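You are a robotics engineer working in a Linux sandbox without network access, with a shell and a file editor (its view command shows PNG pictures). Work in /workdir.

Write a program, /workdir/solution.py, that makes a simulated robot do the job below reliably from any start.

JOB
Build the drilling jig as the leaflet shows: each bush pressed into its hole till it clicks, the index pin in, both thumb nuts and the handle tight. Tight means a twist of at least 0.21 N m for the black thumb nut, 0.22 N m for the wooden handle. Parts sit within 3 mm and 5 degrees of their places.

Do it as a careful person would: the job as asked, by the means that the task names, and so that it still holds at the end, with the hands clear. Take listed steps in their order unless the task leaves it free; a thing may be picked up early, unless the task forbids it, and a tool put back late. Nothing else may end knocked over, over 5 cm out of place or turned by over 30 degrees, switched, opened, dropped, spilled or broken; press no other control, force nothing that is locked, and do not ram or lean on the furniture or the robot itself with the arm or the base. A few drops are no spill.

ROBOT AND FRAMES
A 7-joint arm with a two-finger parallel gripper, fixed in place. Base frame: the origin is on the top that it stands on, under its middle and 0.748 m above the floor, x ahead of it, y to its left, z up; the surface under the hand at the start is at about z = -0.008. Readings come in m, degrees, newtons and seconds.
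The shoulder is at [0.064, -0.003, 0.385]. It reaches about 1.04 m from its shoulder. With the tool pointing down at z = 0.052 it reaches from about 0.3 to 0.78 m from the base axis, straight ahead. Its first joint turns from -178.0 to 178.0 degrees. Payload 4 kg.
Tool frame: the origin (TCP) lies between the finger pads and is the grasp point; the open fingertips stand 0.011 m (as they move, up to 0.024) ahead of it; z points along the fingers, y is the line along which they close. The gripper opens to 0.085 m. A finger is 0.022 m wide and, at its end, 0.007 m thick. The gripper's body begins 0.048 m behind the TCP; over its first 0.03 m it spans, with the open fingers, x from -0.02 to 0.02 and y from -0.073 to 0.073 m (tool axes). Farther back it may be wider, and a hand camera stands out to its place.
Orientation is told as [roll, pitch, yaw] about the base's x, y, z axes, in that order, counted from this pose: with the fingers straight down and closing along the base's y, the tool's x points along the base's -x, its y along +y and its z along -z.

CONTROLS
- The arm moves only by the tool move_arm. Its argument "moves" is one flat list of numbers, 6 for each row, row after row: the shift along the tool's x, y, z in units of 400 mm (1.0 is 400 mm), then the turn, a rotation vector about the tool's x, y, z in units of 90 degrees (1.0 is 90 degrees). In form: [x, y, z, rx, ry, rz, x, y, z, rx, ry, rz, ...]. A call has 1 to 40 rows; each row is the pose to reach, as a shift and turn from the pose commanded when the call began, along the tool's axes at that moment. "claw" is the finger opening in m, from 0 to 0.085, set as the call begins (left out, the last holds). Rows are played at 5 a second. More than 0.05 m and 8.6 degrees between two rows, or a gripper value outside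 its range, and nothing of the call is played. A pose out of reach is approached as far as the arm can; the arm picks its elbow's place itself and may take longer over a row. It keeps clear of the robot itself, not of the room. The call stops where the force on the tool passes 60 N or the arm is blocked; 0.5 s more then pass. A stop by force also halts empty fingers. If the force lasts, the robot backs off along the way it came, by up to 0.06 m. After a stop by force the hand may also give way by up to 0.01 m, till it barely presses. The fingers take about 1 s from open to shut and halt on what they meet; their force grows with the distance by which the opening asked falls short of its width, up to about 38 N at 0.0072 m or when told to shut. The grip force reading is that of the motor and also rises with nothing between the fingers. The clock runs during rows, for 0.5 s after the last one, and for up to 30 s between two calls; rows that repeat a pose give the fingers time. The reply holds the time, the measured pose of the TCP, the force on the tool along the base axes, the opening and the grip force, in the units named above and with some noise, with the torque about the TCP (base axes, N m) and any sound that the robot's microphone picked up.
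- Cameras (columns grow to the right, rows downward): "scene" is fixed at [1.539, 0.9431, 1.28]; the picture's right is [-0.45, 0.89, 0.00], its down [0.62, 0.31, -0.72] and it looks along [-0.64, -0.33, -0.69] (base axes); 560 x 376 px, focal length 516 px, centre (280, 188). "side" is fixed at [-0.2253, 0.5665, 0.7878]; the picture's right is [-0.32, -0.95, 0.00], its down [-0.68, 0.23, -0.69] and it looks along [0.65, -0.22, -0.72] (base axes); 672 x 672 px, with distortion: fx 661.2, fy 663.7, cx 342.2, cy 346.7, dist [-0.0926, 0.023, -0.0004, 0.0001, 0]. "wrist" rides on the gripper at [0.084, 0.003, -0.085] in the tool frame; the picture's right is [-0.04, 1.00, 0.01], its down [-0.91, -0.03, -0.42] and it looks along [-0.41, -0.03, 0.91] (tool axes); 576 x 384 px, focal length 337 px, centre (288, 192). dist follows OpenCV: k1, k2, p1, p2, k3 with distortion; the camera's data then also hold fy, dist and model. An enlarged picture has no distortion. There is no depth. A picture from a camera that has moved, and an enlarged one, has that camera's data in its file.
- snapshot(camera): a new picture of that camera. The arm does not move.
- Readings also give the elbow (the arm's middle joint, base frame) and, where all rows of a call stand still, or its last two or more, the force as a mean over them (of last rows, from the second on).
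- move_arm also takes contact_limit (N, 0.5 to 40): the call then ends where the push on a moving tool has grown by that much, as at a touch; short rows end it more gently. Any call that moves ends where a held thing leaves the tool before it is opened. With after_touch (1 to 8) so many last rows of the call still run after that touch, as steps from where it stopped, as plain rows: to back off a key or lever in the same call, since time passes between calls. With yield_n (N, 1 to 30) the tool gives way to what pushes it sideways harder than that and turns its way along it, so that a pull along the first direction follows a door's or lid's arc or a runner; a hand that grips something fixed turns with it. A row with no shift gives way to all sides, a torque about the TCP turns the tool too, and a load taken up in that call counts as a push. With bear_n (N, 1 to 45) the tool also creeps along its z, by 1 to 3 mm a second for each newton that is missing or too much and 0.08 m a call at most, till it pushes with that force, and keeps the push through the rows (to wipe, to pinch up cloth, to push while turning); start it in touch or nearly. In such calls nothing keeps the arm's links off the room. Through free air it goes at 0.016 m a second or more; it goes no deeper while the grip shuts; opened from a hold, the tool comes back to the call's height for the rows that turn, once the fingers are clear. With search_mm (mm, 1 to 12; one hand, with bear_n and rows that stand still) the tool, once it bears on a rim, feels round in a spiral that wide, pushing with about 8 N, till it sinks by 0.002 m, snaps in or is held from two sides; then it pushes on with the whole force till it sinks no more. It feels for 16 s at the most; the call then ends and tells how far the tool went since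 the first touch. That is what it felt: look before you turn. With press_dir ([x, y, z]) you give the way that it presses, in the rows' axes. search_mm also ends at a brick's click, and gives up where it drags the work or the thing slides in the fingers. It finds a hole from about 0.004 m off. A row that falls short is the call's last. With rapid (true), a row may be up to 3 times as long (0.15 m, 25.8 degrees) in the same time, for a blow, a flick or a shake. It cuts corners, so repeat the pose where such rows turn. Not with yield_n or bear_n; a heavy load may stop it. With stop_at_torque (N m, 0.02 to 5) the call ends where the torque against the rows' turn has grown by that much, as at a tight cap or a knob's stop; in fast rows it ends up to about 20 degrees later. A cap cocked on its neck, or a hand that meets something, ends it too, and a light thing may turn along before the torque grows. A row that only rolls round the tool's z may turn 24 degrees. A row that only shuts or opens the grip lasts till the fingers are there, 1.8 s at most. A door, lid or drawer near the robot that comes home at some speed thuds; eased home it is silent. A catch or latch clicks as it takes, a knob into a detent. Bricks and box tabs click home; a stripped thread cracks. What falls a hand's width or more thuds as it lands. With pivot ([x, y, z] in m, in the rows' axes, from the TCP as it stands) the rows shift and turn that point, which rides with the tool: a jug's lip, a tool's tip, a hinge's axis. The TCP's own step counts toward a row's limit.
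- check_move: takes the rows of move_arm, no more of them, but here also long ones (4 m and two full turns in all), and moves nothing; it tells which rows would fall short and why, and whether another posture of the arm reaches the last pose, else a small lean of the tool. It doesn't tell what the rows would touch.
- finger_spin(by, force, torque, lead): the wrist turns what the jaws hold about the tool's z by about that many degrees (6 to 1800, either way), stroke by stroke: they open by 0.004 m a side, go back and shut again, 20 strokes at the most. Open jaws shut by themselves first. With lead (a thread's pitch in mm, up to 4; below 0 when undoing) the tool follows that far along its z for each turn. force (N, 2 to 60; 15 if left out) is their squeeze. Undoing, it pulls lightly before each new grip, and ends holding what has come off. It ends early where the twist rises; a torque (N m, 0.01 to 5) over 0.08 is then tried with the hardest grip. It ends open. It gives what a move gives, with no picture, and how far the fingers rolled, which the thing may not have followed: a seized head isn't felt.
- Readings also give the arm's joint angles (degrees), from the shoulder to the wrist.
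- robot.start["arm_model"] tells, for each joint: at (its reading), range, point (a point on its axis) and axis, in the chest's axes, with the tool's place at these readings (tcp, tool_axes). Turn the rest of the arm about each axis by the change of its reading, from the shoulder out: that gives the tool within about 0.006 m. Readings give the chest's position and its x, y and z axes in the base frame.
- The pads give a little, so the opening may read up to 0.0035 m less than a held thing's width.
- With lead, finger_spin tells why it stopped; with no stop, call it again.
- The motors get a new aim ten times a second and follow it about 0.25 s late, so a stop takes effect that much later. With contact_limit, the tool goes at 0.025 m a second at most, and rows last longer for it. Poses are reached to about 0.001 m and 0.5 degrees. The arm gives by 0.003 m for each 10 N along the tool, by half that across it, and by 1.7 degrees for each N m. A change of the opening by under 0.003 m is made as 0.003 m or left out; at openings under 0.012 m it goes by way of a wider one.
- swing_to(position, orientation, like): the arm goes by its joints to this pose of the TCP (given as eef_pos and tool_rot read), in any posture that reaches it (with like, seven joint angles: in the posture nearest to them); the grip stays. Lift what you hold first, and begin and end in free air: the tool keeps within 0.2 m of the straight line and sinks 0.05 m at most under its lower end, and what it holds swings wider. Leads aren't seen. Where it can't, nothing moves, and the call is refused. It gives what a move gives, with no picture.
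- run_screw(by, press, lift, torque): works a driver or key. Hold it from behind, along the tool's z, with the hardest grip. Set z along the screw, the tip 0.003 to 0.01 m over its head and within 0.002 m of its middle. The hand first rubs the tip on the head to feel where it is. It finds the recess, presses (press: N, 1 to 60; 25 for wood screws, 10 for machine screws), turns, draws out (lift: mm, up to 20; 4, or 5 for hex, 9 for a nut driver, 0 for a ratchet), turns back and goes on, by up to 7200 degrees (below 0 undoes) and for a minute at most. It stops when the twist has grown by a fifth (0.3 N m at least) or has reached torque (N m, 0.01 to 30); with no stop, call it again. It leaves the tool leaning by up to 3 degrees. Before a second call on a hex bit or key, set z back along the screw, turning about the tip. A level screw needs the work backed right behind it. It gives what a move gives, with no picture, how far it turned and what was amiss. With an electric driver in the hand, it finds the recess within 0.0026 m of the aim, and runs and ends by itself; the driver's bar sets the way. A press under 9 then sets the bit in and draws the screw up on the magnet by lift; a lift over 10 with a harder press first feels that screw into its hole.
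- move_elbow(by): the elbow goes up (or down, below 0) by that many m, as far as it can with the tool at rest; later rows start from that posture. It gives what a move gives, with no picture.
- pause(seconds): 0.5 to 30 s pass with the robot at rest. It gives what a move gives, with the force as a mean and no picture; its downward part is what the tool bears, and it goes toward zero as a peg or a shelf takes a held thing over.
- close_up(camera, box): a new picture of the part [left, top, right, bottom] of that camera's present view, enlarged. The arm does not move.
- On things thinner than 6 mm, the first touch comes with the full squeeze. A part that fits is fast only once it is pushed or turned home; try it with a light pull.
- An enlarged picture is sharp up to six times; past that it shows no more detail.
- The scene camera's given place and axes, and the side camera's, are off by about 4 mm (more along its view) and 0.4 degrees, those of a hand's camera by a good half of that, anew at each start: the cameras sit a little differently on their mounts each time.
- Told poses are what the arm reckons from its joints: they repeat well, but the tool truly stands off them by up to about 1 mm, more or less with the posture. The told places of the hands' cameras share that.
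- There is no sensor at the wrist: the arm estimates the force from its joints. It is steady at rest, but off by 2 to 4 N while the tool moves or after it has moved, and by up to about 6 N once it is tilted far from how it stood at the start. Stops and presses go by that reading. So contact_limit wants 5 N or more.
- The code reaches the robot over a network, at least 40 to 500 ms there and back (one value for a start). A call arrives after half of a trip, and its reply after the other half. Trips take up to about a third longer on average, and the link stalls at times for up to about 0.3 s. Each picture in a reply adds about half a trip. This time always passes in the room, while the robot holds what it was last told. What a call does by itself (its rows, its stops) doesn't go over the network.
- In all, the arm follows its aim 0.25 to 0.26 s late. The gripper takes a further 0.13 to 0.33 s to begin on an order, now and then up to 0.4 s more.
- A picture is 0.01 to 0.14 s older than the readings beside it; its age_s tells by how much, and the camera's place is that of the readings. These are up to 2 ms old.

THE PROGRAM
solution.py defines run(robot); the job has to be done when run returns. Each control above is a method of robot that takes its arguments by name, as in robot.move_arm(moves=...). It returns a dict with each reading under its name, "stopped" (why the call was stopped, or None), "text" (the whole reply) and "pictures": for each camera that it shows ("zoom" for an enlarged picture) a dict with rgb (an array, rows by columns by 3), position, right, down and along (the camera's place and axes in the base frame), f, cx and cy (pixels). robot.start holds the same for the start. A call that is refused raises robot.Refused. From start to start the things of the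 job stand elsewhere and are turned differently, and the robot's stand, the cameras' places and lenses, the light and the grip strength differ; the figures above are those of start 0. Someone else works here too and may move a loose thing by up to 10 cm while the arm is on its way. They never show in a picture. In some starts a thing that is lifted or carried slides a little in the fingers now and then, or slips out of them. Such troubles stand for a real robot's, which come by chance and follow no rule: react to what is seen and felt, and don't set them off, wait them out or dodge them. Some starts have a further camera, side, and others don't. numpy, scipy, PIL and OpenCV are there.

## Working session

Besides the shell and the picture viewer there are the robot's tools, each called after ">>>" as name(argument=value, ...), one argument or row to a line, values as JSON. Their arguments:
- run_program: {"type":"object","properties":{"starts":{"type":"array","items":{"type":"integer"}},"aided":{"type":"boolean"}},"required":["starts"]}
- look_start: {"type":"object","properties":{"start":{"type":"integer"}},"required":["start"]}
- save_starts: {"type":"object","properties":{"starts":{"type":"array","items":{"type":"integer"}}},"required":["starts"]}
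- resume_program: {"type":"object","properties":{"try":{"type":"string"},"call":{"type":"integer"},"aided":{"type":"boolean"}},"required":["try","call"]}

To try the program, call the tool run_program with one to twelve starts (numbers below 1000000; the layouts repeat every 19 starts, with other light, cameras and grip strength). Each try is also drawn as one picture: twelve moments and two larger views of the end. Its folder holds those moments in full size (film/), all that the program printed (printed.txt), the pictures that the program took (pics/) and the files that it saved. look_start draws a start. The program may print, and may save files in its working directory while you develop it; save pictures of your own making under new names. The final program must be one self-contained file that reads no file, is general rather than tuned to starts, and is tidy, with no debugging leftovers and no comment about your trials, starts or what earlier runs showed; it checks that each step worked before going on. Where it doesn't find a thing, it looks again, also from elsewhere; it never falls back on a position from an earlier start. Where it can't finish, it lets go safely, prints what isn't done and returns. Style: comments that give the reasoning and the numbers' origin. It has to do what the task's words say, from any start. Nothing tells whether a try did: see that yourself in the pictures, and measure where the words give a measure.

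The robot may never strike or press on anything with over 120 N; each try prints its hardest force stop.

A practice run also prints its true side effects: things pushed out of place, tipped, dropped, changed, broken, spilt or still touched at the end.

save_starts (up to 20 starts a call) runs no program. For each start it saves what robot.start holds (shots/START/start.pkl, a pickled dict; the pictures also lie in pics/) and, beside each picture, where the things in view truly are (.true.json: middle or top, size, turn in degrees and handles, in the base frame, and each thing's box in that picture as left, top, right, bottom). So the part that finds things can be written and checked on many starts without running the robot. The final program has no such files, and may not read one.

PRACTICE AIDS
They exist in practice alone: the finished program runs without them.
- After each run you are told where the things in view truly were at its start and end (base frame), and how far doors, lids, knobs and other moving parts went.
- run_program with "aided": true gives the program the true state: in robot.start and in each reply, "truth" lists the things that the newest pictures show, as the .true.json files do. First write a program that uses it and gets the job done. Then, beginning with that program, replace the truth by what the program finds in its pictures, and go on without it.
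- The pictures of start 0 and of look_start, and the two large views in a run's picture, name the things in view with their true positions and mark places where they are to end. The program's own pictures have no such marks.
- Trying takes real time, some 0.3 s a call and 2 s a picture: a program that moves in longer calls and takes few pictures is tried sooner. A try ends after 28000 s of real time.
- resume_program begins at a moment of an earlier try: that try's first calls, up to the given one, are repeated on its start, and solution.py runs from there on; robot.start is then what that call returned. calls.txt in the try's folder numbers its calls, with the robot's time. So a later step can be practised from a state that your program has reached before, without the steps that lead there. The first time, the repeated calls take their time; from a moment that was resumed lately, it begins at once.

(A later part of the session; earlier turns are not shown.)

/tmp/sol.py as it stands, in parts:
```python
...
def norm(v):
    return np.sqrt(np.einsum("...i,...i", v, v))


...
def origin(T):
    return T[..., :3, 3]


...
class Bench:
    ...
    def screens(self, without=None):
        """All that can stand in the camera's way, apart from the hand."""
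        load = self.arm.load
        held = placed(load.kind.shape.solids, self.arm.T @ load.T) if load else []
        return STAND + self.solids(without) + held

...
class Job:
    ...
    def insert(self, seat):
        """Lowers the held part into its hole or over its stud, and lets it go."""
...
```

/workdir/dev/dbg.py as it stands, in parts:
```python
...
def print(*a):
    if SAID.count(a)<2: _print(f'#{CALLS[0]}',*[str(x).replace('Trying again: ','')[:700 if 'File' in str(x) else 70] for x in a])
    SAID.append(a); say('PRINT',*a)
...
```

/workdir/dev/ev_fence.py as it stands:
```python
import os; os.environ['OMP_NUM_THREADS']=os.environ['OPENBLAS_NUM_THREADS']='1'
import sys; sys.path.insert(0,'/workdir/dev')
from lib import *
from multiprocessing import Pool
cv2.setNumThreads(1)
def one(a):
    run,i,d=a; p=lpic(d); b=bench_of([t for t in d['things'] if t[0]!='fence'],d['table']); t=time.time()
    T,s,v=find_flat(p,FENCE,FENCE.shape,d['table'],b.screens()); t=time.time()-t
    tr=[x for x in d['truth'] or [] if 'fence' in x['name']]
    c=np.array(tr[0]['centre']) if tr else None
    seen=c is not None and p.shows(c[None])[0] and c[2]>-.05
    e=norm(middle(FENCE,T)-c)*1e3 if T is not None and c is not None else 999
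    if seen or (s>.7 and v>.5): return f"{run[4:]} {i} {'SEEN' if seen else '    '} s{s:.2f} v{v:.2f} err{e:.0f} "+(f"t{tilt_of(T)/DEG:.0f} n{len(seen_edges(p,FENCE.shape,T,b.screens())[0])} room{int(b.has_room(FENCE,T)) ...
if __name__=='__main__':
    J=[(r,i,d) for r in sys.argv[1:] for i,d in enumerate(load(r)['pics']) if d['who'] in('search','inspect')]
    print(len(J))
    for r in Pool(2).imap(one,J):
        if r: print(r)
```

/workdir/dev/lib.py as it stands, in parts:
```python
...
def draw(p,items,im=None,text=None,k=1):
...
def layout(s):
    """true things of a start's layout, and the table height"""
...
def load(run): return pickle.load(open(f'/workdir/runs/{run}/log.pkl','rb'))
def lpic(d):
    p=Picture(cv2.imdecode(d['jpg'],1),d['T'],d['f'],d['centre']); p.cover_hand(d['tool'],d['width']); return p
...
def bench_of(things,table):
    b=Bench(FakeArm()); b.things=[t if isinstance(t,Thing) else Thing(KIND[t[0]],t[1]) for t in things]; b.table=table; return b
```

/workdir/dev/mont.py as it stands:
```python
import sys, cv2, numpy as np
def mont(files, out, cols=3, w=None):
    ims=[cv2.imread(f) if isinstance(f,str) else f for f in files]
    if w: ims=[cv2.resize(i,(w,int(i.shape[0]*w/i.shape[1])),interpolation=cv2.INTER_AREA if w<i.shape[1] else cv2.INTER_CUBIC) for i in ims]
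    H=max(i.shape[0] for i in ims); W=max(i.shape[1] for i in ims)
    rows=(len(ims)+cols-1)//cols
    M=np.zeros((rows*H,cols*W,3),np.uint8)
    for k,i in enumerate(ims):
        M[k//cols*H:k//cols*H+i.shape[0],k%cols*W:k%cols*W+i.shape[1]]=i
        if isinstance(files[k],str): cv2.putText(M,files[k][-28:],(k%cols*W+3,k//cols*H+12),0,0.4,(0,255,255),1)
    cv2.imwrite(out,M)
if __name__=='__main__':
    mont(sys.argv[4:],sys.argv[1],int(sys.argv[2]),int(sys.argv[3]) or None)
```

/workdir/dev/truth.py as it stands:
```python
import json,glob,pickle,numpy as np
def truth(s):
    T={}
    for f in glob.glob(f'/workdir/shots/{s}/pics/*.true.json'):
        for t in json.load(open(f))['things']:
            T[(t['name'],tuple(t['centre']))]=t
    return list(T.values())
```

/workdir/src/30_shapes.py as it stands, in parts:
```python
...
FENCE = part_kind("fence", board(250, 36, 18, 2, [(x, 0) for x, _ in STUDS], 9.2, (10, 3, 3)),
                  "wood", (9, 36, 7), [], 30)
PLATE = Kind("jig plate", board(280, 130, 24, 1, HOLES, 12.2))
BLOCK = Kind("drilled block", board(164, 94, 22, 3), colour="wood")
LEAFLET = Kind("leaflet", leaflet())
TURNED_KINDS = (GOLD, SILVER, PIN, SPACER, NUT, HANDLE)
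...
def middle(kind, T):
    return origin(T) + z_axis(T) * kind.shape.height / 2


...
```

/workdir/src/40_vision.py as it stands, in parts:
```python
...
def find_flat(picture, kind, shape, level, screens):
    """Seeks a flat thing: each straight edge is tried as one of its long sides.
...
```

```bash
cd /workdir && time python dev/ev_fence.py 016_start1 016_start8 016_start9 016_start16 | paste - -
```

```text
332	start1 1 SEEN s0.93 v1.00 err3 t0 n131 room1 true t0 0.6s
start1 2 SEEN s0.97 v1.00 err3 t0 n168 room1 true t0 0.7s	start1 3 SEEN s0.99 v0.82 err2 t0 n138 room1 true t0 0.5s
start1 23 SEEN s0.99 v0.89 err1 t0 n116 room1 true t0 0.6s	start1 28 SEEN s0.87 v0.63 err17 t0 n83 room0 true t8 0.5s
start1 29 SEEN s0.98 v1.00 err2 t9 n168 room1 true t8 1.6s	start1 33 SEEN s0.93 v0.72 err22 t90 n103 room0 true t90 0.5s
start1 34 SEEN s0.93 v1.00 err2 t90 n168 room1 true t90 1.8s	start1 35 SEEN s0.72 v1.00 err23 t94 n186 room1 true t90 1.8s
start1 36 SEEN s0.96 v1.00 err27 t90 n92 room0 true t90 0.5s	start1 37 SEEN s0.94 v0.96 err6 t91 n162 room1 true t90 0.5s
start1 39 SEEN s0.92 v0.77 err28 t90 n71 room0 true t90 0.7s	start1 40 SEEN s0.92 v0.62 err30 t87 n116 room1 true t90 0.6s
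start1 42      s0.79 v0.90 err803 t89 n83 room1 1.5s	start1 45      s0.70 v0.84 err843 t90 n77 room1 1.3s
start1 46      s0.91 v0.63 err1347 t88 n58 room1 1.6s	start1 47      s0.76 v1.00 err746 t90 n168 room1 1.7s
start1 71      s0.91 v1.00 err893 t90 n62 room1 1.1s	start1 92      s0.86 v1.00 err771 t102 n92 room1 1.8s
start1 95      s0.94 v1.00 err749 t90 n62 room1 1.1s	start1 100      s0.77 v1.00 err801 t69 n62 room1 0.6s
start1 101      s0.72 v0.58 err868 t90 n97 room1 1.2s	start1 102      s0.89 v0.87 err710 t90 n103 room1 1.3s
start1 103      s0.78 v0.68 err882 t90 n114 room1 1.3s	start1 105      s0.75 v1.00 err738 t89 n168 room1 1.8s
start1 108      s0.90 v1.00 err756 t91 n62 room1 1.7s	start1 111      s0.83 v0.68 err842 t92 n114 room1 1.2s
start1 116 SEEN s0.91 v0.63 err5 t88 n58 room0 true t90 0.7s	start1 119      s0.87 v1.00 err796 t103 n92 room1 0.9s
start8 1 SEEN s0.98 v1.00 err3 t0 n131 room1 true t0 0.5s	start8 2 SEEN s1.00 v1.00 err2 t0 n155 room1 true t0 0.5s
start8 23 SEEN s1.00 v0.89 err1 t0 n116 room1 true t0 0.4s	start8 27 SEEN s1.00 v1.00 err2 t0 n168 room1 true t0 0.6s
start8 28 SEEN s1.00 v1.00 err2 t0 n168 room1 true t0 0.5s	start8 32 SEEN s0.00 v0.00 err999  true t1 0.4s
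start8 33 SEEN s0.79 v0.94 err13 t90 n144 room0 true t1 1.9s	start8 37 SEEN s0.00 v0.00 err999  true t12 0.5s
start8 38 SEEN s0.00 v0.00 err999  true t12 0.5s	start8 39 SEEN s0.93 v0.99 err7 t11 n184 room1 true t12 1.1s
start8 41 SEEN s0.98 v0.67 err9 t10 n113 room1 true t12 1.8s	start8 42 SEEN s0.58 v0.60 err52 t90 n37 room0 true t12 0.6s
start9 2 SEEN s0.97 v0.93 err1 t0 n122 room1 true t0 0.4s	start9 12      s0.99 v0.68 err1 t0 n115 room1 0.4s
start9 13 SEEN s0.91 v0.75 err2 t0 n140 room1 true t0 0.6s	start9 14 SEEN s0.98 v1.00 err1 t0 n168 room1 true t0 0.7s
start9 61 SEEN s1.00 v0.89 err0 t0 n116 room1 true t0 0.6s	start9 63 SEEN s0.99 v1.00 err0 t0 n168 room1 true t0 0.6s
start9 65 SEEN s0.95 v1.00 err0 t0 n168 room1 true t0 0.6s	start9 68 SEEN s0.96 v1.00 err1 t0 n131 room1 true t0 0.6s
start9 69 SEEN s1.00 v0.89 err0 t0 n116 room1 true t0 0.6s	start9 73 SEEN s0.91 v0.62 err19 t0 n105 room0 true t8 0.7s
start9 74 SEEN s0.81 v0.89 err3 t11 n150 room1 true t8 1.9s	start9 75 SEEN s0.84 v0.97 err1 t9 n127 room1 true t8 1.4s
start9 76 SEEN s0.90 v1.00 err13 t10 n186 room1 true t8 2.0s	start9 77 SEEN s0.92 v0.40 err23 t0 n67 room0 true t8 0.4s
start9 78 SEEN s0.92 v0.67 err3 t8 n125 room1 true t8 0.7s	start9 87      s0.91 v1.00 err780 t91 n62 room1 1.7s
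start9 90      s0.96 v1.00 err960 t89 n62 room1 1.8s	start9 96      s0.76 v0.98 err824 t92 n165 room1 1.7s
start9 100      s0.74 v1.00 err872 t94 n186 room1 1.7s	start9 101      s0.76 v0.67 err888 t90 n62 room1 0.9s
start9 104 SEEN s0.00 v0.00 err999  true t8 0.4s	start9 105 SEEN s0.96 v1.00 err5 t8 n186 room1 true t8 1.6s
start9 107 SEEN s0.80 v0.91 err2 t8 n119 room1 true t8 1.2s	start9 108 SEEN s0.95 v0.60 err5 t9 n101 room1 true t8 0.9s
start9 110 SEEN s0.86 v0.93 err2 t8 n157 room1 true t8 1.1s	start9 111 SEEN s0.93 v1.00 err4 t12 n131 room1 true t8 1.9s
start9 113 SEEN s0.89 v0.65 err5 t7 n121 room1 true t8 1.9s	start9 114 SEEN s0.86 v0.54 err8 t9 n100 room1 true t8 0.8s
start9 115 SEEN s0.85 v0.93 err9 t5 n173 room1 true t8 1.7s	start9 117 SEEN s0.88 v0.92 err17 t0 n154 room0 true t8 0.6s
start9 119 SEEN s0.89 v1.00 err2 t7 n168 room1 true t8 1.1s	start9 121 SEEN s0.96 v1.00 err0 t8 n186 room1 true t8 1.8s
start9 123 SEEN s0.93 v0.48 err16 t8 n89 room0 true t8 0.7s	start9 124      s0.73 v0.68 err938 t90 n63 room1 0.8s
start9 126      s0.81 v0.99 err792 t90 n166 room1 1.7s	start9 129      s0.79 v0.63 err323 t90 n117 room0 1.3s
start9 132      s0.79 v0.80 err860 t89 n74 room1 1.8s	start9 133 SEEN s1.00 v0.09 err33 t0 n17 room0 true t8 0.5s
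start9 136 SEEN s0.88 v0.75 err12 t7 n139 room0 true t8 1.0s	start9 137      s0.74 v0.92 err871 t89 n85 room1 1.7s
start9 141      s0.82 v0.69 err1407 t79 n106 room1 1.5s	start9 142      s0.71 v0.56 err1316 t92 n104 room1 1.2s
start9 143      s0.79 v0.66 err1482 t17 n122 room1 0.6s	start9 147      s0.75 v0.84 err849 t89 n77 room1 1.7s
start9 148      s0.91 v1.00 err761 t90 n62 room1 0.9s	start9 150      s0.90 v0.99 err931 t92 n166 room1 1.7s
start9 163 SEEN s0.67 v1.00 err488 t83 n148 room1 true t8 0.7s	start9 165 SEEN s0.95 v0.61 err10 t10 n114 room1 true t8 1.1s
start9 167 SEEN s1.00 v0.36 err17 t0 n47 room0 true t8 0.5s	start9 171 SEEN s0.87 v0.98 err3 t7 n164 room1 true t8 0.6s
start9 172 SEEN s0.88 v0.97 err1 t9 n127 room1 true t8 1.6s	start9 173 SEEN s0.71 v0.81 err18 t100 n71 room0 true t8 1.6s
start9 177 SEEN s0.00 v0.00 err999  true t0 0.4s	start9 178 SEEN s1.00 v0.15 err24 t0 n26 room0 true t0 0.6s
start9 180 SEEN s0.92 v1.00 err5 t3 n168 room1 true t0 1.1s	start9 181 SEEN s0.83 v0.87 err1 t1 n161 room1 true t0 1.2s
start9 183      s0.76 v0.85 err794 t89 n78 room1 0.7s	start9 185      s0.94 v1.00 err871 t91 n62 room1 1.5s
start9 186      s0.87 v0.87 err851 t92 n54 room1 1.6s	start9 196      s0.75 v0.94 err833 t90 n129 room1 1.6s
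start9 200      s0.79 v0.90 err738 t89 n83 room1 1.2s	start9 209 SEEN s0.00 v0.00 err999  true t0 0.4s
start9 210 SEEN s1.00 v0.15 err29 t0 n26 room0 true t0 0.5s	start9 213 SEEN s0.66 v1.00 err14 t90 n62 room0 true t0 1.1s
start9 214 SEEN s0.00 v0.00 err999  true t0 0.3s	start9 225      s0.96 v1.00 err763 t90 n62 room1 1.2s
start9 229      s0.96 v0.84 err756 t88 n52 room1 1.6s	start9 232      s0.73 v1.00 err771 t90 n92 room1 0.8s
start9 237      s0.70 v0.89 err753 t85 n82 room1 1.6s	start9 264      s0.76 v1.00 err778 t91 n92 room1 0.9s
start9 276      s0.77 v0.72 err855 t90 n66 room1 1.5s	start9 283      s0.86 v0.59 err760 t90 n54 room1 0.6s
start9 305      s0.91 v0.94 err789 t90 n58 room1 0.3s	start9 307      s0.90 v0.99 err746 t92 n166 room1 1.5s
start16 1 SEEN s0.85 v0.64 err5 t7 n84 room1 true t0 0.8s	start16 3 SEEN s0.98 v1.00 err1 t0 n168 room1 true t0 0.5s
start16 4 SEEN s0.90 v0.80 err37 t7 n148 room1 true t0 1.7s	start16 6 SEEN s0.96 v0.81 err4 t0 n126 room1 true t0 0.5s
start16 7      s0.81 v0.93 err547 t90 n86 room1 1.6s	start16 8 SEEN s0.92 v0.80 err7 t4 n135 room1 true t0 0.9s
start16 9      s0.73 v0.92 err788 t94 n85 room1 0.6s	start16 10 SEEN s0.97 v0.95 err3 t0 n176 room1 true t0 0.4s
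start16 11      s0.99 v0.76 err2 t0 n127 room1 0.5s	start16 31 SEEN s0.99 v1.00 err1 t0 n168 room1 true t0 0.5s
start16 35 SEEN s0.85 v1.00 err2 t7 n131 room1 true t9 1.5s	start16 36 SEEN s0.93 v1.00 err2 t9 n131 room1 true t9 1.7s
start16 37 SEEN s1.00 v1.00 err1 t9 n168 room1 true t9 1.5s	start16 41 SEEN s0.85 v1.00 err2 t7 n131 room1 true t0 0.8s
start16 42 SEEN s0.79 v0.71 err11 t88 n120 room0 true t0 0.9s	start16 46 SEEN s1.00 v0.91 err0 t0 n119 room1 true t0 0.6s
start16 50 SEEN s0.88 v1.00 err2 t8 n131 room1 true t0 1.2s	start16 51 SEEN s0.79 v0.54 err342 t92 n76 room0 true t0 1.5s
start16 54 SEEN s1.00 v1.00 err1 t0 n168 room1 true t0 0.5s	start16 58 SEEN s1.00 v1.00 err1 t0 n168 room1 true t0 0.5s
real	2m7.495s
user	4m8.724s
sys	0m2.726s
```

```bash
cd /workdir && cat src/30_shapes.py src/50_arm.py
```

```text
# ---------------------------------------------------------------------------
# What the things look like. Sizes are in mm here, measured in enlarged pictures. A shape's
# origin is the middle of its underside as it sits in the finished jig.
# ---------------------------------------------------------------------------

EDGE_PIECE = 1.5 * MM  # edges are kept as points and tangents so far apart


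def block_of(x, y, low, high, at=(0, 0), is_round=False):
    return Solid(pose(np.array([*at, (low + high) / 2]) * MM),
                 (x / 2 * MM, y / 2 * MM, (high - low) / 2 * MM), is_round)


def placed(solids, T):
    return [Solid(T @ s.T, s.half, s.is_round) for s in solids]


def ring_edges(centre, radius):
    angles = circle(max(8, int(2 * np.pi * radius / EDGE_PIECE)))
    return centre + heading(angles) * radius, heading(angles + np.pi / 2)


def line_edges(a, b, spacing=EDGE_PIECE):
    n = max(1, int(norm(b - a) / spacing))
    return a + (b - a) * ((np.arange(n) + 0.5) / n)[:, None], np.tile(unit(b - a), (n, 1))


def moved_edges(T, points, tangents):
    return apply(T, points), tangents @ axes_of(T).T


def joined(edges):
    return tuple(np.concatenate(part) for part in zip(*edges))


class Turned:
    """A solid of revolution, given by its section (radius, height) from the bottom bore up."""

    def __init__(self, section, solids):
        self.section, self.solids = np.array(section) * MM, solids
        self.radius, self.height = self.section.max(0)

    def edges(self, eye):
        """Points and tangents of the rims and outlines seen from eye, all in its own frame."""
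        start, end = self.section, np.roll(self.section, -1, 0)
        normals = unit((end - start)[:, ::-1] * [1, -1])
        # An end face counts as turned away while it is so flat to the eye that it only mirrors.
        glancing = 0.15 * norm(eye) * (normals[:, 0] == 0)
        levels = (normals * start).sum(1) - normals[:, 1] * eye[2] + glancing
        found = []
        for k, (radius, z) in enumerate(start):
            if radius > 0:
                points, tangents = ring_edges(UP * z, radius)
                outward = points[:, :2] @ eye[:2] / radius
                before, after = (normals[j, 0] * outward > levels[j] for j in (k - 1, k))
                sharp = normals[k - 1] @ normals[k] < 0.5
                shows = before | after if sharp else before ^ after
                found.append((points[shows], tangents[shows]))
            span = normals[k, 0] * norm(eye[:2])
            if abs(levels[k]) < abs(span) and k < len(start) - 1:
                for side in (-1, 1):
                    out = heading(bearing(eye) + side * np.arccos(levels[k] / span))
                    found.append(line_edges(out * radius + UP * z,
                                            out * end[k, 0] + UP * end[k, 1]))
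        points, tangents = joined(found)
        sight = points + unit(eye - points) * np.geomspace(0.4 * MM, self.height, 24)[:, None, None]
        shows = ~self.contains(sight).any(0)
        return points[shows], tangents[shows]

    def contains(self, points):
        r, z = norm(points[..., :2]), points[..., 2]
        outer = np.interp(z, self.section[1:-1, 1], self.section[1:-1, 0], left=0, right=0)
        return (r < outer - 0.1 * MM) & (r > self.section[-1, 0] + 0.1 * MM)


class Flat:
    """A thing with flat faces.

    Each of edges is ((points, tangents), normal, normal) and shows when one of these two
    faces does. Each of sides is (pose at rest, a, b): in that pose a long edge runs level
    along x from a to b, and the thing can be found by it.
    """

    def __init__(self, edges, solids, sides, least_facing=0.1):
        self.points, self.tangents = joined([edge[0] for edge in edges])
        self.normals = np.concatenate([np.tile(e[1:], (len(e[0][0]), 1, 1)) for e in edges])
        self.solids, self.sides, self.least_facing = solids, sides, least_facing
        self.radius, _, self.height = solids[0].corners().max(0)

    def edges(self, eye):
        shows = (self.normals @ unit(eye - self.points)[..., None] > self.least_facing).any((1, 2))
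        return self.points[shows], self.tangents[shows]


class Assembly:
    """Shapes that are fast to one another, as (shape, pose), and solids that lie on them."""

    def __init__(self, members, covers):
        self.members, self.covers = members, covers
        self.radius, self.height = members[0][0].radius, members[0][0].height
        self.solids = self.solids_without(None)

    def solids_without(self, member):
        return self.covers + [solid for m in self.members if m is not member
                              for solid in placed(m[0].solids, m[1])]

    def edges(self, eye):
        found = []
        for member in self.members:
            shape, T = member
            points, tangents = moved_edges(T, *shape.edges(apply(inverse(T), eye)))
            shows = ~behind(self.solids_without(member), points, eye)
            found.append((points[shows], tangents[shows]))
        return joined(found)


def board(length, width, height, rests, holes=(), bore=0, pieces=(4, 4, 4)):
    """A board that may rest on so many of these: its face, its long side, its end."""
    body, edges, sides = block_of(length, width, 0, height), [], []
    for k in range(3):
        along, a, b = np.roll(np.eye(3), k, 0)
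        for faces in itertools.product((a, -a), (b, -b)):
            ends = origin(body.T) + (sum(faces) + [-along, along]) * body.half
            edges.append((line_edges(*ends, pieces[k] * MM), *faces))
    for hole, (z, face) in itertools.product(holes, ((0, -UP), (height, UP))):
        edges.append((ring_edges(np.array([*hole, z]) * MM, bore / 2 * MM), face, face))
    for R in (np.eye(3), turn(EX, np.pi / 2), np.roll(np.eye(3), 1, 1))[:rests]:
        x, y, z = np.abs(R) @ body.half
        rest = pose(UP * z, R) @ inverse(body.T)
        sides += [(rest, *np.array([(-x, edge, 2 * z), (x, edge, 2 * z)])) for edge in (-y, y)]
    return Flat(edges, [body], sides)


def bush(bore):
    return Turned([(bore / 2, 0), (5.93, 0), (5.93, 16), (8.97, 16), (8.97, 28), (bore / 2, 28)],
                  [block_of(12, 12, 0, 16, is_round=True), block_of(18, 18, 16, 28, is_round=True)])


def open_fingers():
    """The edges that the hand camera sees on the open fingers, in the tool's frame."""
    lines = np.array([((-11, 0.07, -6), (-11, 0.07, -34)), ((-6, 0, 0), (6, 0, 0)),
                      ((11, 2, -3.3), (11, 5.5, -3.3)), ((11, 1.47, -5), (11, 1.47, -34)),
                      ((11, 6.6, -14), (11, 6.6, -34)), ((11, 2.5, -37.3), (11, 6, -37.3))])
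    lines = lines * MM + [0, FULL_OPENING / 2, fingertip(FULL_OPENING)]
    return Flat([(line_edges(*line * [1, side, 1], 0.8 * MM), EX, EX)
                 for line in lines for side in (-1, 1)], [block_of(22, 100, 0, 11)], [])


PLATE_TOP, STUD_TOP = 24 * MM, 62 * MM
HOLES = [(-112 + 32 * k, -35) for k in range(8)]
STUDS = [(-85, 35), (0, 35), (85, 35)]
STUD = Turned([(0, 0), (4, 0), (4, 37), (3.1, 37.9), (3.1, 38), (0, 38)],
              [block_of(8, 8, 0, 38, is_round=True)])

# The leaflet's page is 420 x 300 mm and leans back by 30 degrees on a foot and two struts.
# In the page's frame x runs to the right and y up from the middle of its lower edge. Its
# "from above" panel draws the finished jig about this point, at this scale.
PAGE = pose(UP * 4 * MM, turn(EX, 60 * DEG))
DRAWING_AT, DRAWING_SCALE = np.array([100, 44.5]), 0.525


def leaflet():
    drawn = [(DRAWING_AT + np.multiply(at, DRAWING_SCALE), np.multiply(size, DRAWING_SCALE))
             for at, size in (((0, 0), (280, 130)), (STUDS[1], (250, 36)))]
    edges, sides = [], []
    for at, size in [((0, 150), (420, 300))] + drawn:
        square = np.array([(-1, -1, 0), (1, -1, 0), (1, 1, 0), (-1, 1, 0)]) / 2
        c = apply(PAGE, (square * [*size, 0] + [*at, 0]) * MM)
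        edges += [(line_edges(c[k - 1], c[k], size[0] / 40 * MM), z_axis(PAGE), z_axis(PAGE))
                  for k in range(4)]
        sides += [(pose(), c[0], c[1]), (pose(), c[3], c[2])]
    stand = [block_of(424, 192, 0, 5, (0, 99)), block_of(270, 90, 0, 150, (0, 140))]
    page = placed([block_of(424, 304, -6, 1, (0, 150))], PAGE)
    return Flat(edges, page + stand, sides[:4], 0.3)  # edge on, any straight line would pass for it


@dataclass(eq=False)
class Kind:
    name: str
    shape: object
    colour: str = ""
    grip_at: float = 0.0  # height of the middle of the band that the pads take it by
    grip_width: float = 0.0
    grip_depth: float = 0.0  # how far the fingertips go past that middle
    rests: tuple = ()  # the ways it can lie: its axis' tilt, and its origin's height
    max_lean: float = 0.0  # of the tool against the part's axis, when it is fitted


def part_kind(name, shape, colour, grip, rests, max_lean):
    return Kind(name, shape, colour, *np.array(grip) * MM,
                np.array([(0, 0), *rests]) * [DEG, MM], max_lean * DEG)


ON_ITS_SIDE = (79.4, 5.9), (90, 9)  # with the shank's end on the table, or in the air
GOLD = part_kind("gold bush", bush(7.6), "gold", (23, 18, 7.5), [*ON_ITS_SIDE, (180, 28)], 55)
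SILVER = part_kind("silver bush", bush(4.7), "grey", (23, 18, 7.5), [*ON_ITS_SIDE, (180, 28)], 55)
PIN = part_kind("index pin", Turned(
    [(0, 0), (4.6, 0), (5.93, 1.7), (5.93, 18), (8.94, 18), (8.94, 39), (7.7, 40), (0, 40)],
    [block_of(12, 12, 0, 18, is_round=True), block_of(18, 18, 18, 40, is_round=True)]),
    "red", (30, 18, 11), [*ON_ITS_SIDE, (180, 40)], 55)
SPACER = part_kind("spacer", Turned(
    [(4.5, 0), (13, 0), (13, 8), (4.5, 8)], [block_of(26, 26, 0, 8, is_round=True)]),
    "grey", (4, 26, 3), [], 40)
NUT = part_kind("thumb nut", Turned(
    [(4.2, 0), (9, 0), (9, 6), (14.7, 6), (14.7, 18), (4.2, 18)],
    [block_of(30, 30, 0, 18, is_round=True)]),
    "black", (12, 29.5, 7), [(90, 14.5), (180, 18)], 50)
HANDLE = part_kind("handle", Turned(
    [(4.2, 0), (11.9, 0), (11.9, 22), (13.8, 30), (19.9, 40), (19.9, 54.2), (16.3, 58.2), (8.2, 62),
     (0, 62)],
    [block_of(26, 26, 0, 30, is_round=True), block_of(40, 40, 30, 62, is_round=True)]),
    "wood", (47, 40, 9), [(79, 11.8), (180, 62)], 55)
# Any batten has long edges, so the fence's count for less than its ends and holes.
FENCE = part_kind("fence", board(250, 36, 18, 2, [(x, 0) for x, _ in STUDS], 9.2, (10, 3, 3)),
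                  "wood", (9, 36, 7), [], 30)
PLATE = Kind("jig plate", board(280, 130, 24, 1, HOLES, 12.2))
BLOCK = Kind("drilled block", board(164, 94, 22, 3), colour="wood")
LEAFLET = Kind("leaflet", leaflet())
TURNED_KINDS = (GOLD, SILVER, PIN, SPACER, NUT, HANDLE)
FLAT_KINDS = (LEAFLET, PLATE, FENCE, BLOCK)


def middle(kind, T):
    return origin(T) + z_axis(T) * kind.shape.height / 2


def at_rest(kind, tilt, yaw, spot):
    """The pose of a part with its middle over spot, in the rest that is nearest to that tilt."""
    tilt, height = min(kind.rests, key=lambda rest: abs(rest[0] - tilt))
    R = turn(UP, yaw) @ turn(EY, tilt)
    return pose(spot + UP * height - R[..., 2] * [1, 1, 0] * kind.shape.height / 2, R)


def underside(kind, T):
    """The height of what a thing at rest stands on."""
    if kind in TURNED_KINDS:
        return T[2, 3] - at_rest(kind, tilt_of(T), 0, np.zeros(3))[2, 3]
    return apply(T, kind.shape.solids[-1].corners())[:, 2].min()


def tilt_of(T):
    return np.arccos(np.clip(T[..., 2, 2], -1, 1))


# ---------------------------------------------------------------------------
# The robot's controls.
# ---------------------------------------------------------------------------

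ROW_TIME = 0.2
TOUCH = 6.0  # N; the force reading is off by up to 4 N while the arm moves
CREEP = 0.008  # m/s; a stop comes 0.25 s late, which then adds about 4 N


@dataclass(eq=False)
class Thing:
    kind: Kind
    T: np.ndarray


class Refusal(Setback):
    """The robot would not take a call."""


def picture_of(data, error=np.eye(4), tint=1.0):
    axes = Rotation.from_matrix(np.c_[data["right"], data["down"], data["along"]]).as_matrix()
    return Picture(np.minimum(data["rgb"] / tint, 255), pose(data["position"], axes) @ error,
                   data["f"], (data["cx"] - 0.5, data["cy"] - 0.5))


class Arm:
    """The controls in terms of poses, the latest readings, and what the fingers hold."""

    def __init__(self, robot):
        self.robot = robot
        self.load = None  # the held Thing, with its pose in the tool's frame
        self.sounds = ""
        self.call("pause", seconds=0.5)
        self.lens = picture_of(robot.snapshot(camera="wrist")["pictures"]["wrist"])
        self.told_mount = inverse(self.T) @ self.lens.T
        self.camera_error, self.tint = np.eye(4), np.ones(3)  # until they are measured

    def call(self, control, **arguments):
        try:
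            reply = getattr(self.robot, control)(**arguments)
        except self.robot.Refused as refusal:
            raise Refusal(f"{control} was refused: {refusal}") from refusal
        turned = Rotation.from_euler("xyz", reply["tool_rot"], degrees=True).as_matrix()
        self.T = pose(reply["eef_pos"], turned @ TOOL_DOWN)
        self.q = np.array(reply["joint angles"]) * DEG
        self.width, self.stopped = reply["gripper_width"], reply["stopped"] or ""
        self.force = np.array(reply["contact_force"])
        self.sounds += str(reply.get("heard", ""))
        if self.load and ("left the tool" in self.stopped or self.width < 3 * MM):
            name, self.load = self.load.kind.name, None
            raise Setback(f"the {name} slipped out of the fingers")
        return reply

    def move(self, T, speed=0.12, limit=None):
        """Goes straight to T, or until the push has grown by limit. Tells if it got there."""
        step = inverse(self.T) @ T
        twist = Rotation.from_matrix(axes_of(step)).as_rotvec()
        count = int(min(39, max(norm(origin(step)) / speed / ROW_TIME, norm(twist) / (6 * DEG)))) + 1
        rows = np.linspace(0, np.r_[origin(step) / 0.4, twist / (90 * DEG)], count + 1)[1:]
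        options = {"contact_limit": limit} if limit else {}
        self.call("move_arm", moves=rows.ravel().tolist(), **options)
        return not self.stopped

    def shift(self, by, speed=0.12, limit=None):
        return self.move(shifted(self.T, by), speed, limit)

    def settle(self, T):
        """Goes to T and takes out most of the millimetre or so that a single move leaves.

        The joints stick and slip, so a full correction would overshoot.
        """
        self.move(T, 0.06)
        for _ in range(3):
            if norm(origin(T - self.T)[:2]) > 0.25 * MM:
                self.move(shifted(T, 0.3 * origin(self.T - T)), 0.06)
        if norm(origin(T - self.T)) > 4 * MM:
            raise Setback("the arm did not get to its place")

    def set_opening(self, opening):
        if abs(opening - self.width) > 1 * MM:
            self.call("move_arm", moves=[0.0] * 6, claw=float(opening))

    def swing(self, goal, stride):
        """A straight joint move, in parts short enough that swing_to adds no detour."""
        count = int(np.abs(goal - self.q).max() / stride) + 1
        for q in np.linspace(self.q, goal, count + 1)[1:]:
            T = forward(q)[0]
            angles = Rotation.from_matrix(axes_of(T) @ TOOL_DOWN).as_euler("xyz", degrees=True)
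            self.call("swing_to", position=origin(T).tolist(), orientation=angles.tolist(),
                      like=(q / DEG).tolist())
            if self.stopped:
                raise Setback(f"the arm was stopped on its way: {self.stopped}")

    def balls(self):
        """The hand and its load as they are now."""
        balls = hand_balls(self.width)
        return np.vstack([balls, load_balls(self.load.kind, self.load.T)]) if self.load else balls

    def picture(self, point=None, radius=1.0):
        """An enlarged picture of what is within radius of the point, or of the whole view."""
        size = self.lens.size
        centre = half = size / 2
        if point is not None:
            self.lens.T = self.T @ self.told_mount @ self.camera_error
            half = size * np.clip(radius / self.lens.pixel_size(point) / size[1], 1 / 12, 1 / 2)
            centre = self.lens.project(point).clip(half, size - half)
        box = np.rint(np.r_[centre - half, centre + half]).astype(int).tolist()
        data = self.robot.close_up(camera="wrist", box=box)["pictures"]["zoom"]
        picture = picture_of(data, self.camera_error, self.tint)
        self.T = picture.T @ inverse(self.told_mount @ self.camera_error)  # the newest reading
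        picture.cover_hand(self.T, self.width)
        return picture


def solid_points(solid):
    """Points on a solid, 12 mm apart at the most."""
    x, y, z = (np.linspace(-h, h, int(h / (6 * MM)) + 2) for h in solid.half)
    plan = heading(circle(12))[:, :2] * x[-1] if solid.is_round else itertools.product(x, y)
    return apply(solid.T, [(*p, height) for p in plan for height in z])


def load_balls(kind, T):
    """A part at pose T, as balls of no size."""
    points = np.concatenate([solid_points(solid) for solid in placed(kind.shape.solids, T)])
    return np.pad(points, ((0, 0), (0, 1)))
```

```bash
cd /workdir && cat > /tmp/ff.py <<'E'
import sys; sys.path.insert(0,'/workdir/dev')
from lib import *
ims=[]
for a in sys.argv[1:]:
    run,ii=a.split(':'); L=load(run)['pics']
    for i in ii.split(','):
        d=L[int(i)]; p=lpic(d); b=bench_of([t for t in d['things'] if t[0]!='fence'],d['table'])
        T,s,v=find_flat(p,FENCE,FENCE.shape,d['table'],b.screens())
        ims.append(draw(p,[(FENCE.shape,T)],text=f'{run[4:]} {i} s{s:.2f} z{(T[2,3] if T is not None else 0):.3f}',k=.55))
        print(run,i,None if T is None else origin(T), [origin(t[1]) for t in d['things'] if t[0]=='jig plate'])
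w=3
while len(ims)%w: ims.append(ims[0]*0)
cv2.imwrite('/workdir/view/a.png',np.vstack([np.hstack(ims[k:k+w]) for k in range(0,len(ims),w)]))
E
python /tmp/ff.py 016_start9:185,225,150,90 016_start1:95,92,35 016_start8:32,37
```

```text
016_start9 185 [-0.208 -0.274  0.014] [array([ 0.639,  0.067, -0.008])]
016_start9 225 [-0.204 -0.253  0.012] [array([ 0.639,  0.068, -0.007])]
016_start9 150 [-0.11  -0.35   0.008] [array([ 0.639,  0.068, -0.007])]
016_start9 90 [-0.202 -0.252  0.027] [array([ 0.639,  0.068, -0.008])]
016_start1 95 [-0.104 -0.19   0.012] [array([ 0.534,  0.138, -0.006])]
016_start1 92 [-0.002 -0.346  0.005] [array([ 0.534,  0.138, -0.006])]
016_start1 35 [0.558 0.156 0.056] [array([ 0.535,  0.139, -0.005])]
016_start8 32 None [array([ 0.593,  0.11 , -0.005])]
016_start8 37 None [array([ 0.595,  0.11 , -0.006])]
```

View /workdir/view/a.png

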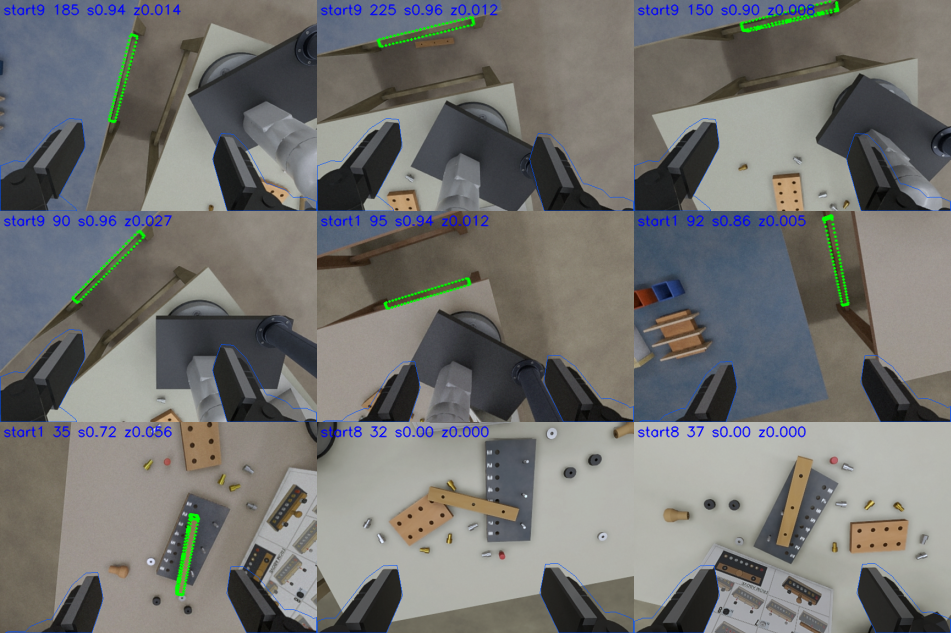

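```bash
cd /workdir && cat dev/ed.py && cat > /tmp/d.py <<'E'
import sys; sys.path.insert(0,'/workdir/dev')
from lib import *
for s in range(19):
    th,table=layout(s); P=[t for t in th if t.kind is PLATE][0]
    d=lambda t: norm((middle(t.kind,t.T)-origin(P.T))[:2])
    print(s,origin(P.T)[:2],'fence',[round(d(t),2) for t in th if t.kind is FENCE],'block',[round(d(t),2) for t in th if t.kind is BLOCK],'leaf',[round(d(t),2) for t in th if t.kind is LEAFLET],'parts',round(max(d(t) for t in th if t.kind in TURNED_KINDS),2),len(th))
E
python /tmp/d.py; cat src/20_collision.py
```

```text
def sub(f,a,b):
    f='/workdir/'+f; s=open(f).read(); assert s.count(a)==1,(f,a[:60],s.count(a)); open(f,'w').write(s.replace(a,b))
def between(f,a,z,b):
    """replace from a up to (not including) z; z=None: to the end"""
    f='/workdir/'+f; s=open(f).read(); assert s.count(a)==1,(f,a[:60],s.count(a)); i=s.index(a); j=len(s) if z is None else s.index(z,i+1); open(f,'w').write(s[:i]+b+s[j:])
0 [0.413 0.254] fence [np.float64(0.11)] block [np.float64(0.28)] leaf [np.float64(0.2)] parts 0.43 17
1 [0.534 0.14 ] fence [np.float64(0.15)] block [np.float64(0.31)] leaf [np.float64(0.21)] parts 0.39 17
2 [ 0.171 -0.552] fence [np.float64(0.14)] block [np.float64(0.26)] leaf [] parts 0.42 16
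3 [ 0.364 -0.152] fence [np.float64(0.11)] block [] leaf [np.float64(0.19)] parts 0.43 16
4 [0.55  0.131] fence [np.float64(0.11)] block [np.float64(0.26)] leaf [np.float64(0.16)] parts 0.42 17
5 [ 0.545 -0.028] fence [np.float64(0.22)] block [np.float64(0.25)] leaf [np.float64(0.33)] parts 0.39 17
6 [0.495 0.086] fence [np.float64(0.13)] block [np.float64(0.26)] leaf [] parts 0.43 16
7 [0.497 0.093] fence [np.float64(0.11)] block [] leaf [np.float64(0.17)] parts 0.42 16
8 [0.595 0.111] fence [np.float64(0.26)] block [np.float64(0.27)] leaf [] parts 0.43 16
9 [0.639 0.067] fence [np.float64(0.29)] block [np.float64(0.28)] leaf [] parts 0.43 16
10 [0.512 0.155] fence [np.float64(0.12)] block [np.float64(0.29)] leaf [] parts 0.39 16
11 [ 0.138 -0.556] fence [np.float64(0.25)] block [] leaf [np.float64(0.33)] parts 0.43 16
12 [0.714 0.16 ] fence [np.float64(0.3)] block [np.float64(0.32)] leaf [np.float64(0.33)] parts 0.47 17
13 [0.471 0.161] fence [np.float64(0.11)] block [] leaf [np.float64(0.16)] parts 0.44 16
14 [0.478 0.218] fence [np.float64(0.14)] block [] leaf [np.float64(0.2)] parts 0.41 16
15 [ 0.432 -0.132] fence [np.float64(0.2)] block [] leaf [np.float64(0.26)] parts 0.42 16
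16 [ 0.06  -0.567] fence [np.float64(0.23)] block [np.float64(0.29)] leaf [np.float64(0.34)] parts 0.43 17
17 [0.511 0.24 ] fence [np.float64(0.15)] block [np.float64(0.35)] leaf [] parts 0.42 16
18 [0.551 0.151] fence [np.float64(0.13)] block [np.float64(0.31)] leaf [np.float64(0.18)] parts 0.39 17
# ---------------------------------------------------------------------------
# Keeping clear: the robot is a set of balls, the room a set of boxes and cylinders.
# ---------------------------------------------------------------------------

FULL_OPENING = 0.085
PAD_HALF_WIDTH = 0.011
FAR = 0.05  # clearances beyond this are all alike


@dataclass
class Solid:
    """A box of these half sizes about a pose, or the cylinder along z within that box."""
    T: np.ndarray
    half: tuple
    is_round: bool = False

    def distance(self, points):
        d = np.abs((points - origin(self.T)) @ axes_of(self.T))
        if self.is_round:
            d = np.stack([np.hypot(d[..., 0], d[..., 1]), d[..., 2]], -1) - self.half[1:]
        else:
            d = d - self.half
        return norm(np.maximum(d, 0)) + np.minimum(d.max(-1), 0)

    def corners(self):
        return apply(self.T, np.array(list(itertools.product((-1, 1), repeat=3))) * self.half)

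    def top(self):
        return self.corners()[:, 2].max()


def behind(solids, points, eye):
    """Which points the solids hide from eye. Cylinders count as their boxes."""
    hidden = np.zeros((eye - points).shape[:-1], bool)
    for solid in solids:
        local = inverse(solid.T)
        start = apply(local, points)
        ray = apply(local, eye) - start + 1e-12
        a, b = (-np.array(solid.half) - start) / ray, (solid.half - start) / ray
        enters, leaves = np.minimum(a, b).max(-1), np.maximum(a, b).min(-1)
        hidden |= (enters < leaves) & (leaves > 0.004) & (enters < 1)
    return hidden


# The robot's own stand, measured in the fixed cameras' pictures: slab, foot, column, pole.
STAND = [Solid(pose((0.015, 0.035, 0.085)), (0.107, 0.177, 0.017)),
         Solid(pose((0.0, 0.0, 0.03)), (0.105, 0.105, 0.045), True),
         Solid(pose((0.06, 0.0, 0.27)), (0.055, 0.055, 0.17), True),
         Solid(pose((-0.06, 0.16, 0.7)), (0.04, 0.04, 0.6), True)]


def fingertip(opening):
    """How far the fingertips stand ahead of the TCP: they ride on links 57.5 mm long."""
    return np.sqrt(0.0575 ** 2 - (opening / 2 - 0.0055) ** 2) - 0.0332


def finger_corners(opening):
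    """The corners of the finger on the +y side: of its pad, and of the rib behind that."""
    corners = [*itertools.product((-11, 11), (0, 7.5), (0, -38)),
               *itertools.product((-7.5, 7.5), (14.5,), (-7, -40))]
    return np.array(corners) * MM + [0, opening / 2, fingertip(opening)]


def hand_balls(opening):
    """Rows of (x, y, z, radius) that cover the hand, from side views of it."""
    y, tip = opening / 2 / MM, fingertip(opening) / MM
    finger = [(x, y + 3.5, tip - z, 3.5) for x in (-7.5, 0, 7.5) for z in (3.5, 10, 17, 25, 33)]
    finger += [(*corner, 0) for corner in finger_corners(opening) / MM]
    finger += [(0, y + 7, tip - z, 7) for z in (11, 20, 30)]
    finger += [(x, y + out, tip - z, 11) for x in (-5, 5) for out, z in ((11, 45), (24, 50))]
    finger += [(x, y / 2 + 11, tip / 2 - 58, 12) for x in (-10, 10)]
    finger += [(0, y / 2 + 43, tip - 70, 18), (0, 60, tip - 92, 18), (0, 14, -64, 20),
               (0, 25, -86, 24)]
    balls = finger + [(x, -y, z, r) for x, y, z, r in finger]
    balls += [(0, 0, -z, 47) for z in (125, 160, 195, 230, 265)]
    balls += [(-42, y, z, 18) for y in (-12, 12) for z in (-93, -110)]  # the box at the back
    balls += [(81, 0, -98, 27), (52, 0, -113, 18)]  # the camera and its bracket
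    balls += [(55, y, -152, 26) for y in (-26, 0, 26)]  # the housing above them
    return np.array(balls) * MM


def ball_centres(T, balls):
    return balls[:, :3] @ np.swapaxes(axes_of(T), -1, -2) + origin(T)[..., None, :]


def tip_height(T, opening):
    """The height of the fingers' lowest corner."""
    corners = np.vstack([finger_corners(opening) * [1, side, 1] for side in (-1, 1)])
    return ball_centres(T, corners)[..., 2].min(-1)


class Room:
    """The table and the solids on it, as they matter to one movement."""

    def __init__(self, table, solids):
        self.table, self.solids = table, STAND + list(solids)

    def solid_gap(self, centres, radii):
        """The least distance of each set of balls from the solids; centres is (..., balls, 3)."""
        radii = np.broadcast_to(radii, centres.shape[:-1])
        gap = np.full(radii.shape, FAR)
        lows, highs = ([centres[..., k] + side * radii for k in range(3)] for side in (-1, 1))
        for solid in self.solids:
            corners = solid.corners()
            low, high = corners.min(0) - FAR, corners.max(0) + FAR
            near = lows[2] < high[2]
            for k in (0, 1):
                near &= (highs[k] > low[k]) & (lows[k] < high[k])
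            gap[near] = np.minimum(gap[near], solid.distance(centres[near]) - radii[near])
        return gap.min(-1)

    def gap(self, centres, radii):
        return np.minimum((centres[..., 2] - radii).min(-1) - self.table,
                          self.solid_gap(centres, radii))

    def arm_gap(self, q):
        """Clearance of wrist, forearm and elbow, and of the hand from the upper arm."""
        T, elbow, wrist = (a[..., None, :] if k else a for k, a in enumerate(forward(q)))
        along = np.linspace(0, 1, 6)[:, None]
        upper = elbow + (SHOULDER - elbow) * along
        centres = np.concatenate([wrist + (elbow - wrist) * along, upper[..., 1:4, :]], -2)
        gap = self.gap(centres, np.array([72, 65, 55, 55, 65, 75, 65, 55, 55]) * MM)
        hand = wrist + (origin(T)[..., None, :] - wrist) * along[2:]
        apart = norm(hand[..., :, None, :] - upper[..., None, :, :]).min((-1, -2))
        return np.minimum(gap, apart - 0.14)

    def postures(self, ways, now):
        """The best posture to begin each way (ways, poses, 4, 4) in, and its cost.

        Joint 3 is the arm's spare freedom; it hardly changes in a straight move, so it is
        held along a way. The cost is infinite where no posture follows the whole way.
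        """
        q3 = np.repeat(np.array([0, -15, 15, -30, 30, -50, 50, -75, 75]) * DEG, 2)
        side = np.resize([1, -1], len(q3))
        q = backward(ways[:, None], q3[:, None], side[:, None])
        steady = np.abs(np.nan_to_num(np.diff(q, axis=2))).sum(2).max(-1) < 50 * DEG
        usable = (joint_room(q).min(-1) > 2.5 * DEG) & (q[..., 3].min(-1) > 12 * DEG) & steady
        cost = np.full(usable.shape, np.inf)
        if usable.any():
            good = q[usable]
            gap = self.arm_gap(good).min(-1)
            cost[usable] = np.where(gap > 5 * MM, strain(good).max(-1) + (1 - gap / FAR) ** 2
                                    + 0.15 * norm(good[:, 0] - now), np.inf)
        best = cost.argmin(1)
        rows = np.arange(len(ways))
        return q[rows, best, 0], cost[rows, best]

    def rate(self, ways, balls, now):
        """As postures, but a way also costs more the closer the balls come to anything."""
        centres, radii = ball_centres(ways, balls), balls[:, 3] * 1.1
        gap = self.solid_gap(centres, radii).min(-1)
        free = np.minimum(gap, (centres[..., 2] - radii).min((1, 2)) - self.table) > 0.5 * MM
        q, cost = np.zeros((len(ways), 7)), np.full(len(ways), np.inf)
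        q[free], cost[free] = self.postures(ways[free], now)
        return q, cost + 4 * np.exp(-gap.clip(0) / (4 * MM))

    def route(self, start, goal, balls, rng, refusals=0):
        """Postures through which straight joint moves lead clear from start to goal.

        Short and low routes are tried first. They keep 25 mm clear, except near an end that
        is itself closer than that. Once the robot has refused two, the plain ones are skipped.
        """
        def gaps(q):
            return np.minimum(self.gap(ball_centres(forward(q)[0], balls), balls[:, 3]),
                              self.arm_gap(q))

        def clear(a, b):
            for step in (8 * DEG, 1 * DEG):
                q = np.linspace(a, b, int(norm(b - a) / step) + 2)
                wanted = np.minimum(25 * MM, (end_gaps + 0.03 * norm(q[:, None] - ends)).min(1))
                if joint_room(q).min() < -1 * DEG or (gaps(q) < wanted - 2 * MM).any():
                    return False
            return True

        def raised(q, height):
            up = backward(shifted(forward(q)[0], UP * height), q[2], np.copysign(1, q[5]))
            if joint_room(up) > 0 and np.abs(up - q).max() < 60 * DEG:
                return up
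            return q - np.eye(7)[1] * height / 0.6  # lift by the shoulder alone

        def candidates():
            yield []
            for height in (0.04, 0.08, 0.14):
                yield [raised((start + goal) / 2, height)]
                yield [raised(start, height), raised(goal, height)]
            for spread in np.linspace(0.05, 0.7, 500):
                shares = np.sort(rng.uniform(-0.3, 1.3, rng.integers(1, 4))).clip(0, 1)
                yield [np.clip(raised(start + (goal - start) * s, rng.uniform(0, 0.1 + spread / 2))
                               + rng.normal(0, spread, 7) * rng.random(),
                               JOINT_MIN + 4 * DEG, JOINT_MAX - 4 * DEG) for s in shares]

        ends = np.array([start, goal])
        end_gaps = gaps(ends)
        for vias in itertools.islice(candidates(), 100 * max(0, refusals - 1), None):
            stops = [start, *vias, goal]
            if all(clear(a, b) for a, b in zip(stops, stops[1:])):
                return stops[1:]
        return None
```

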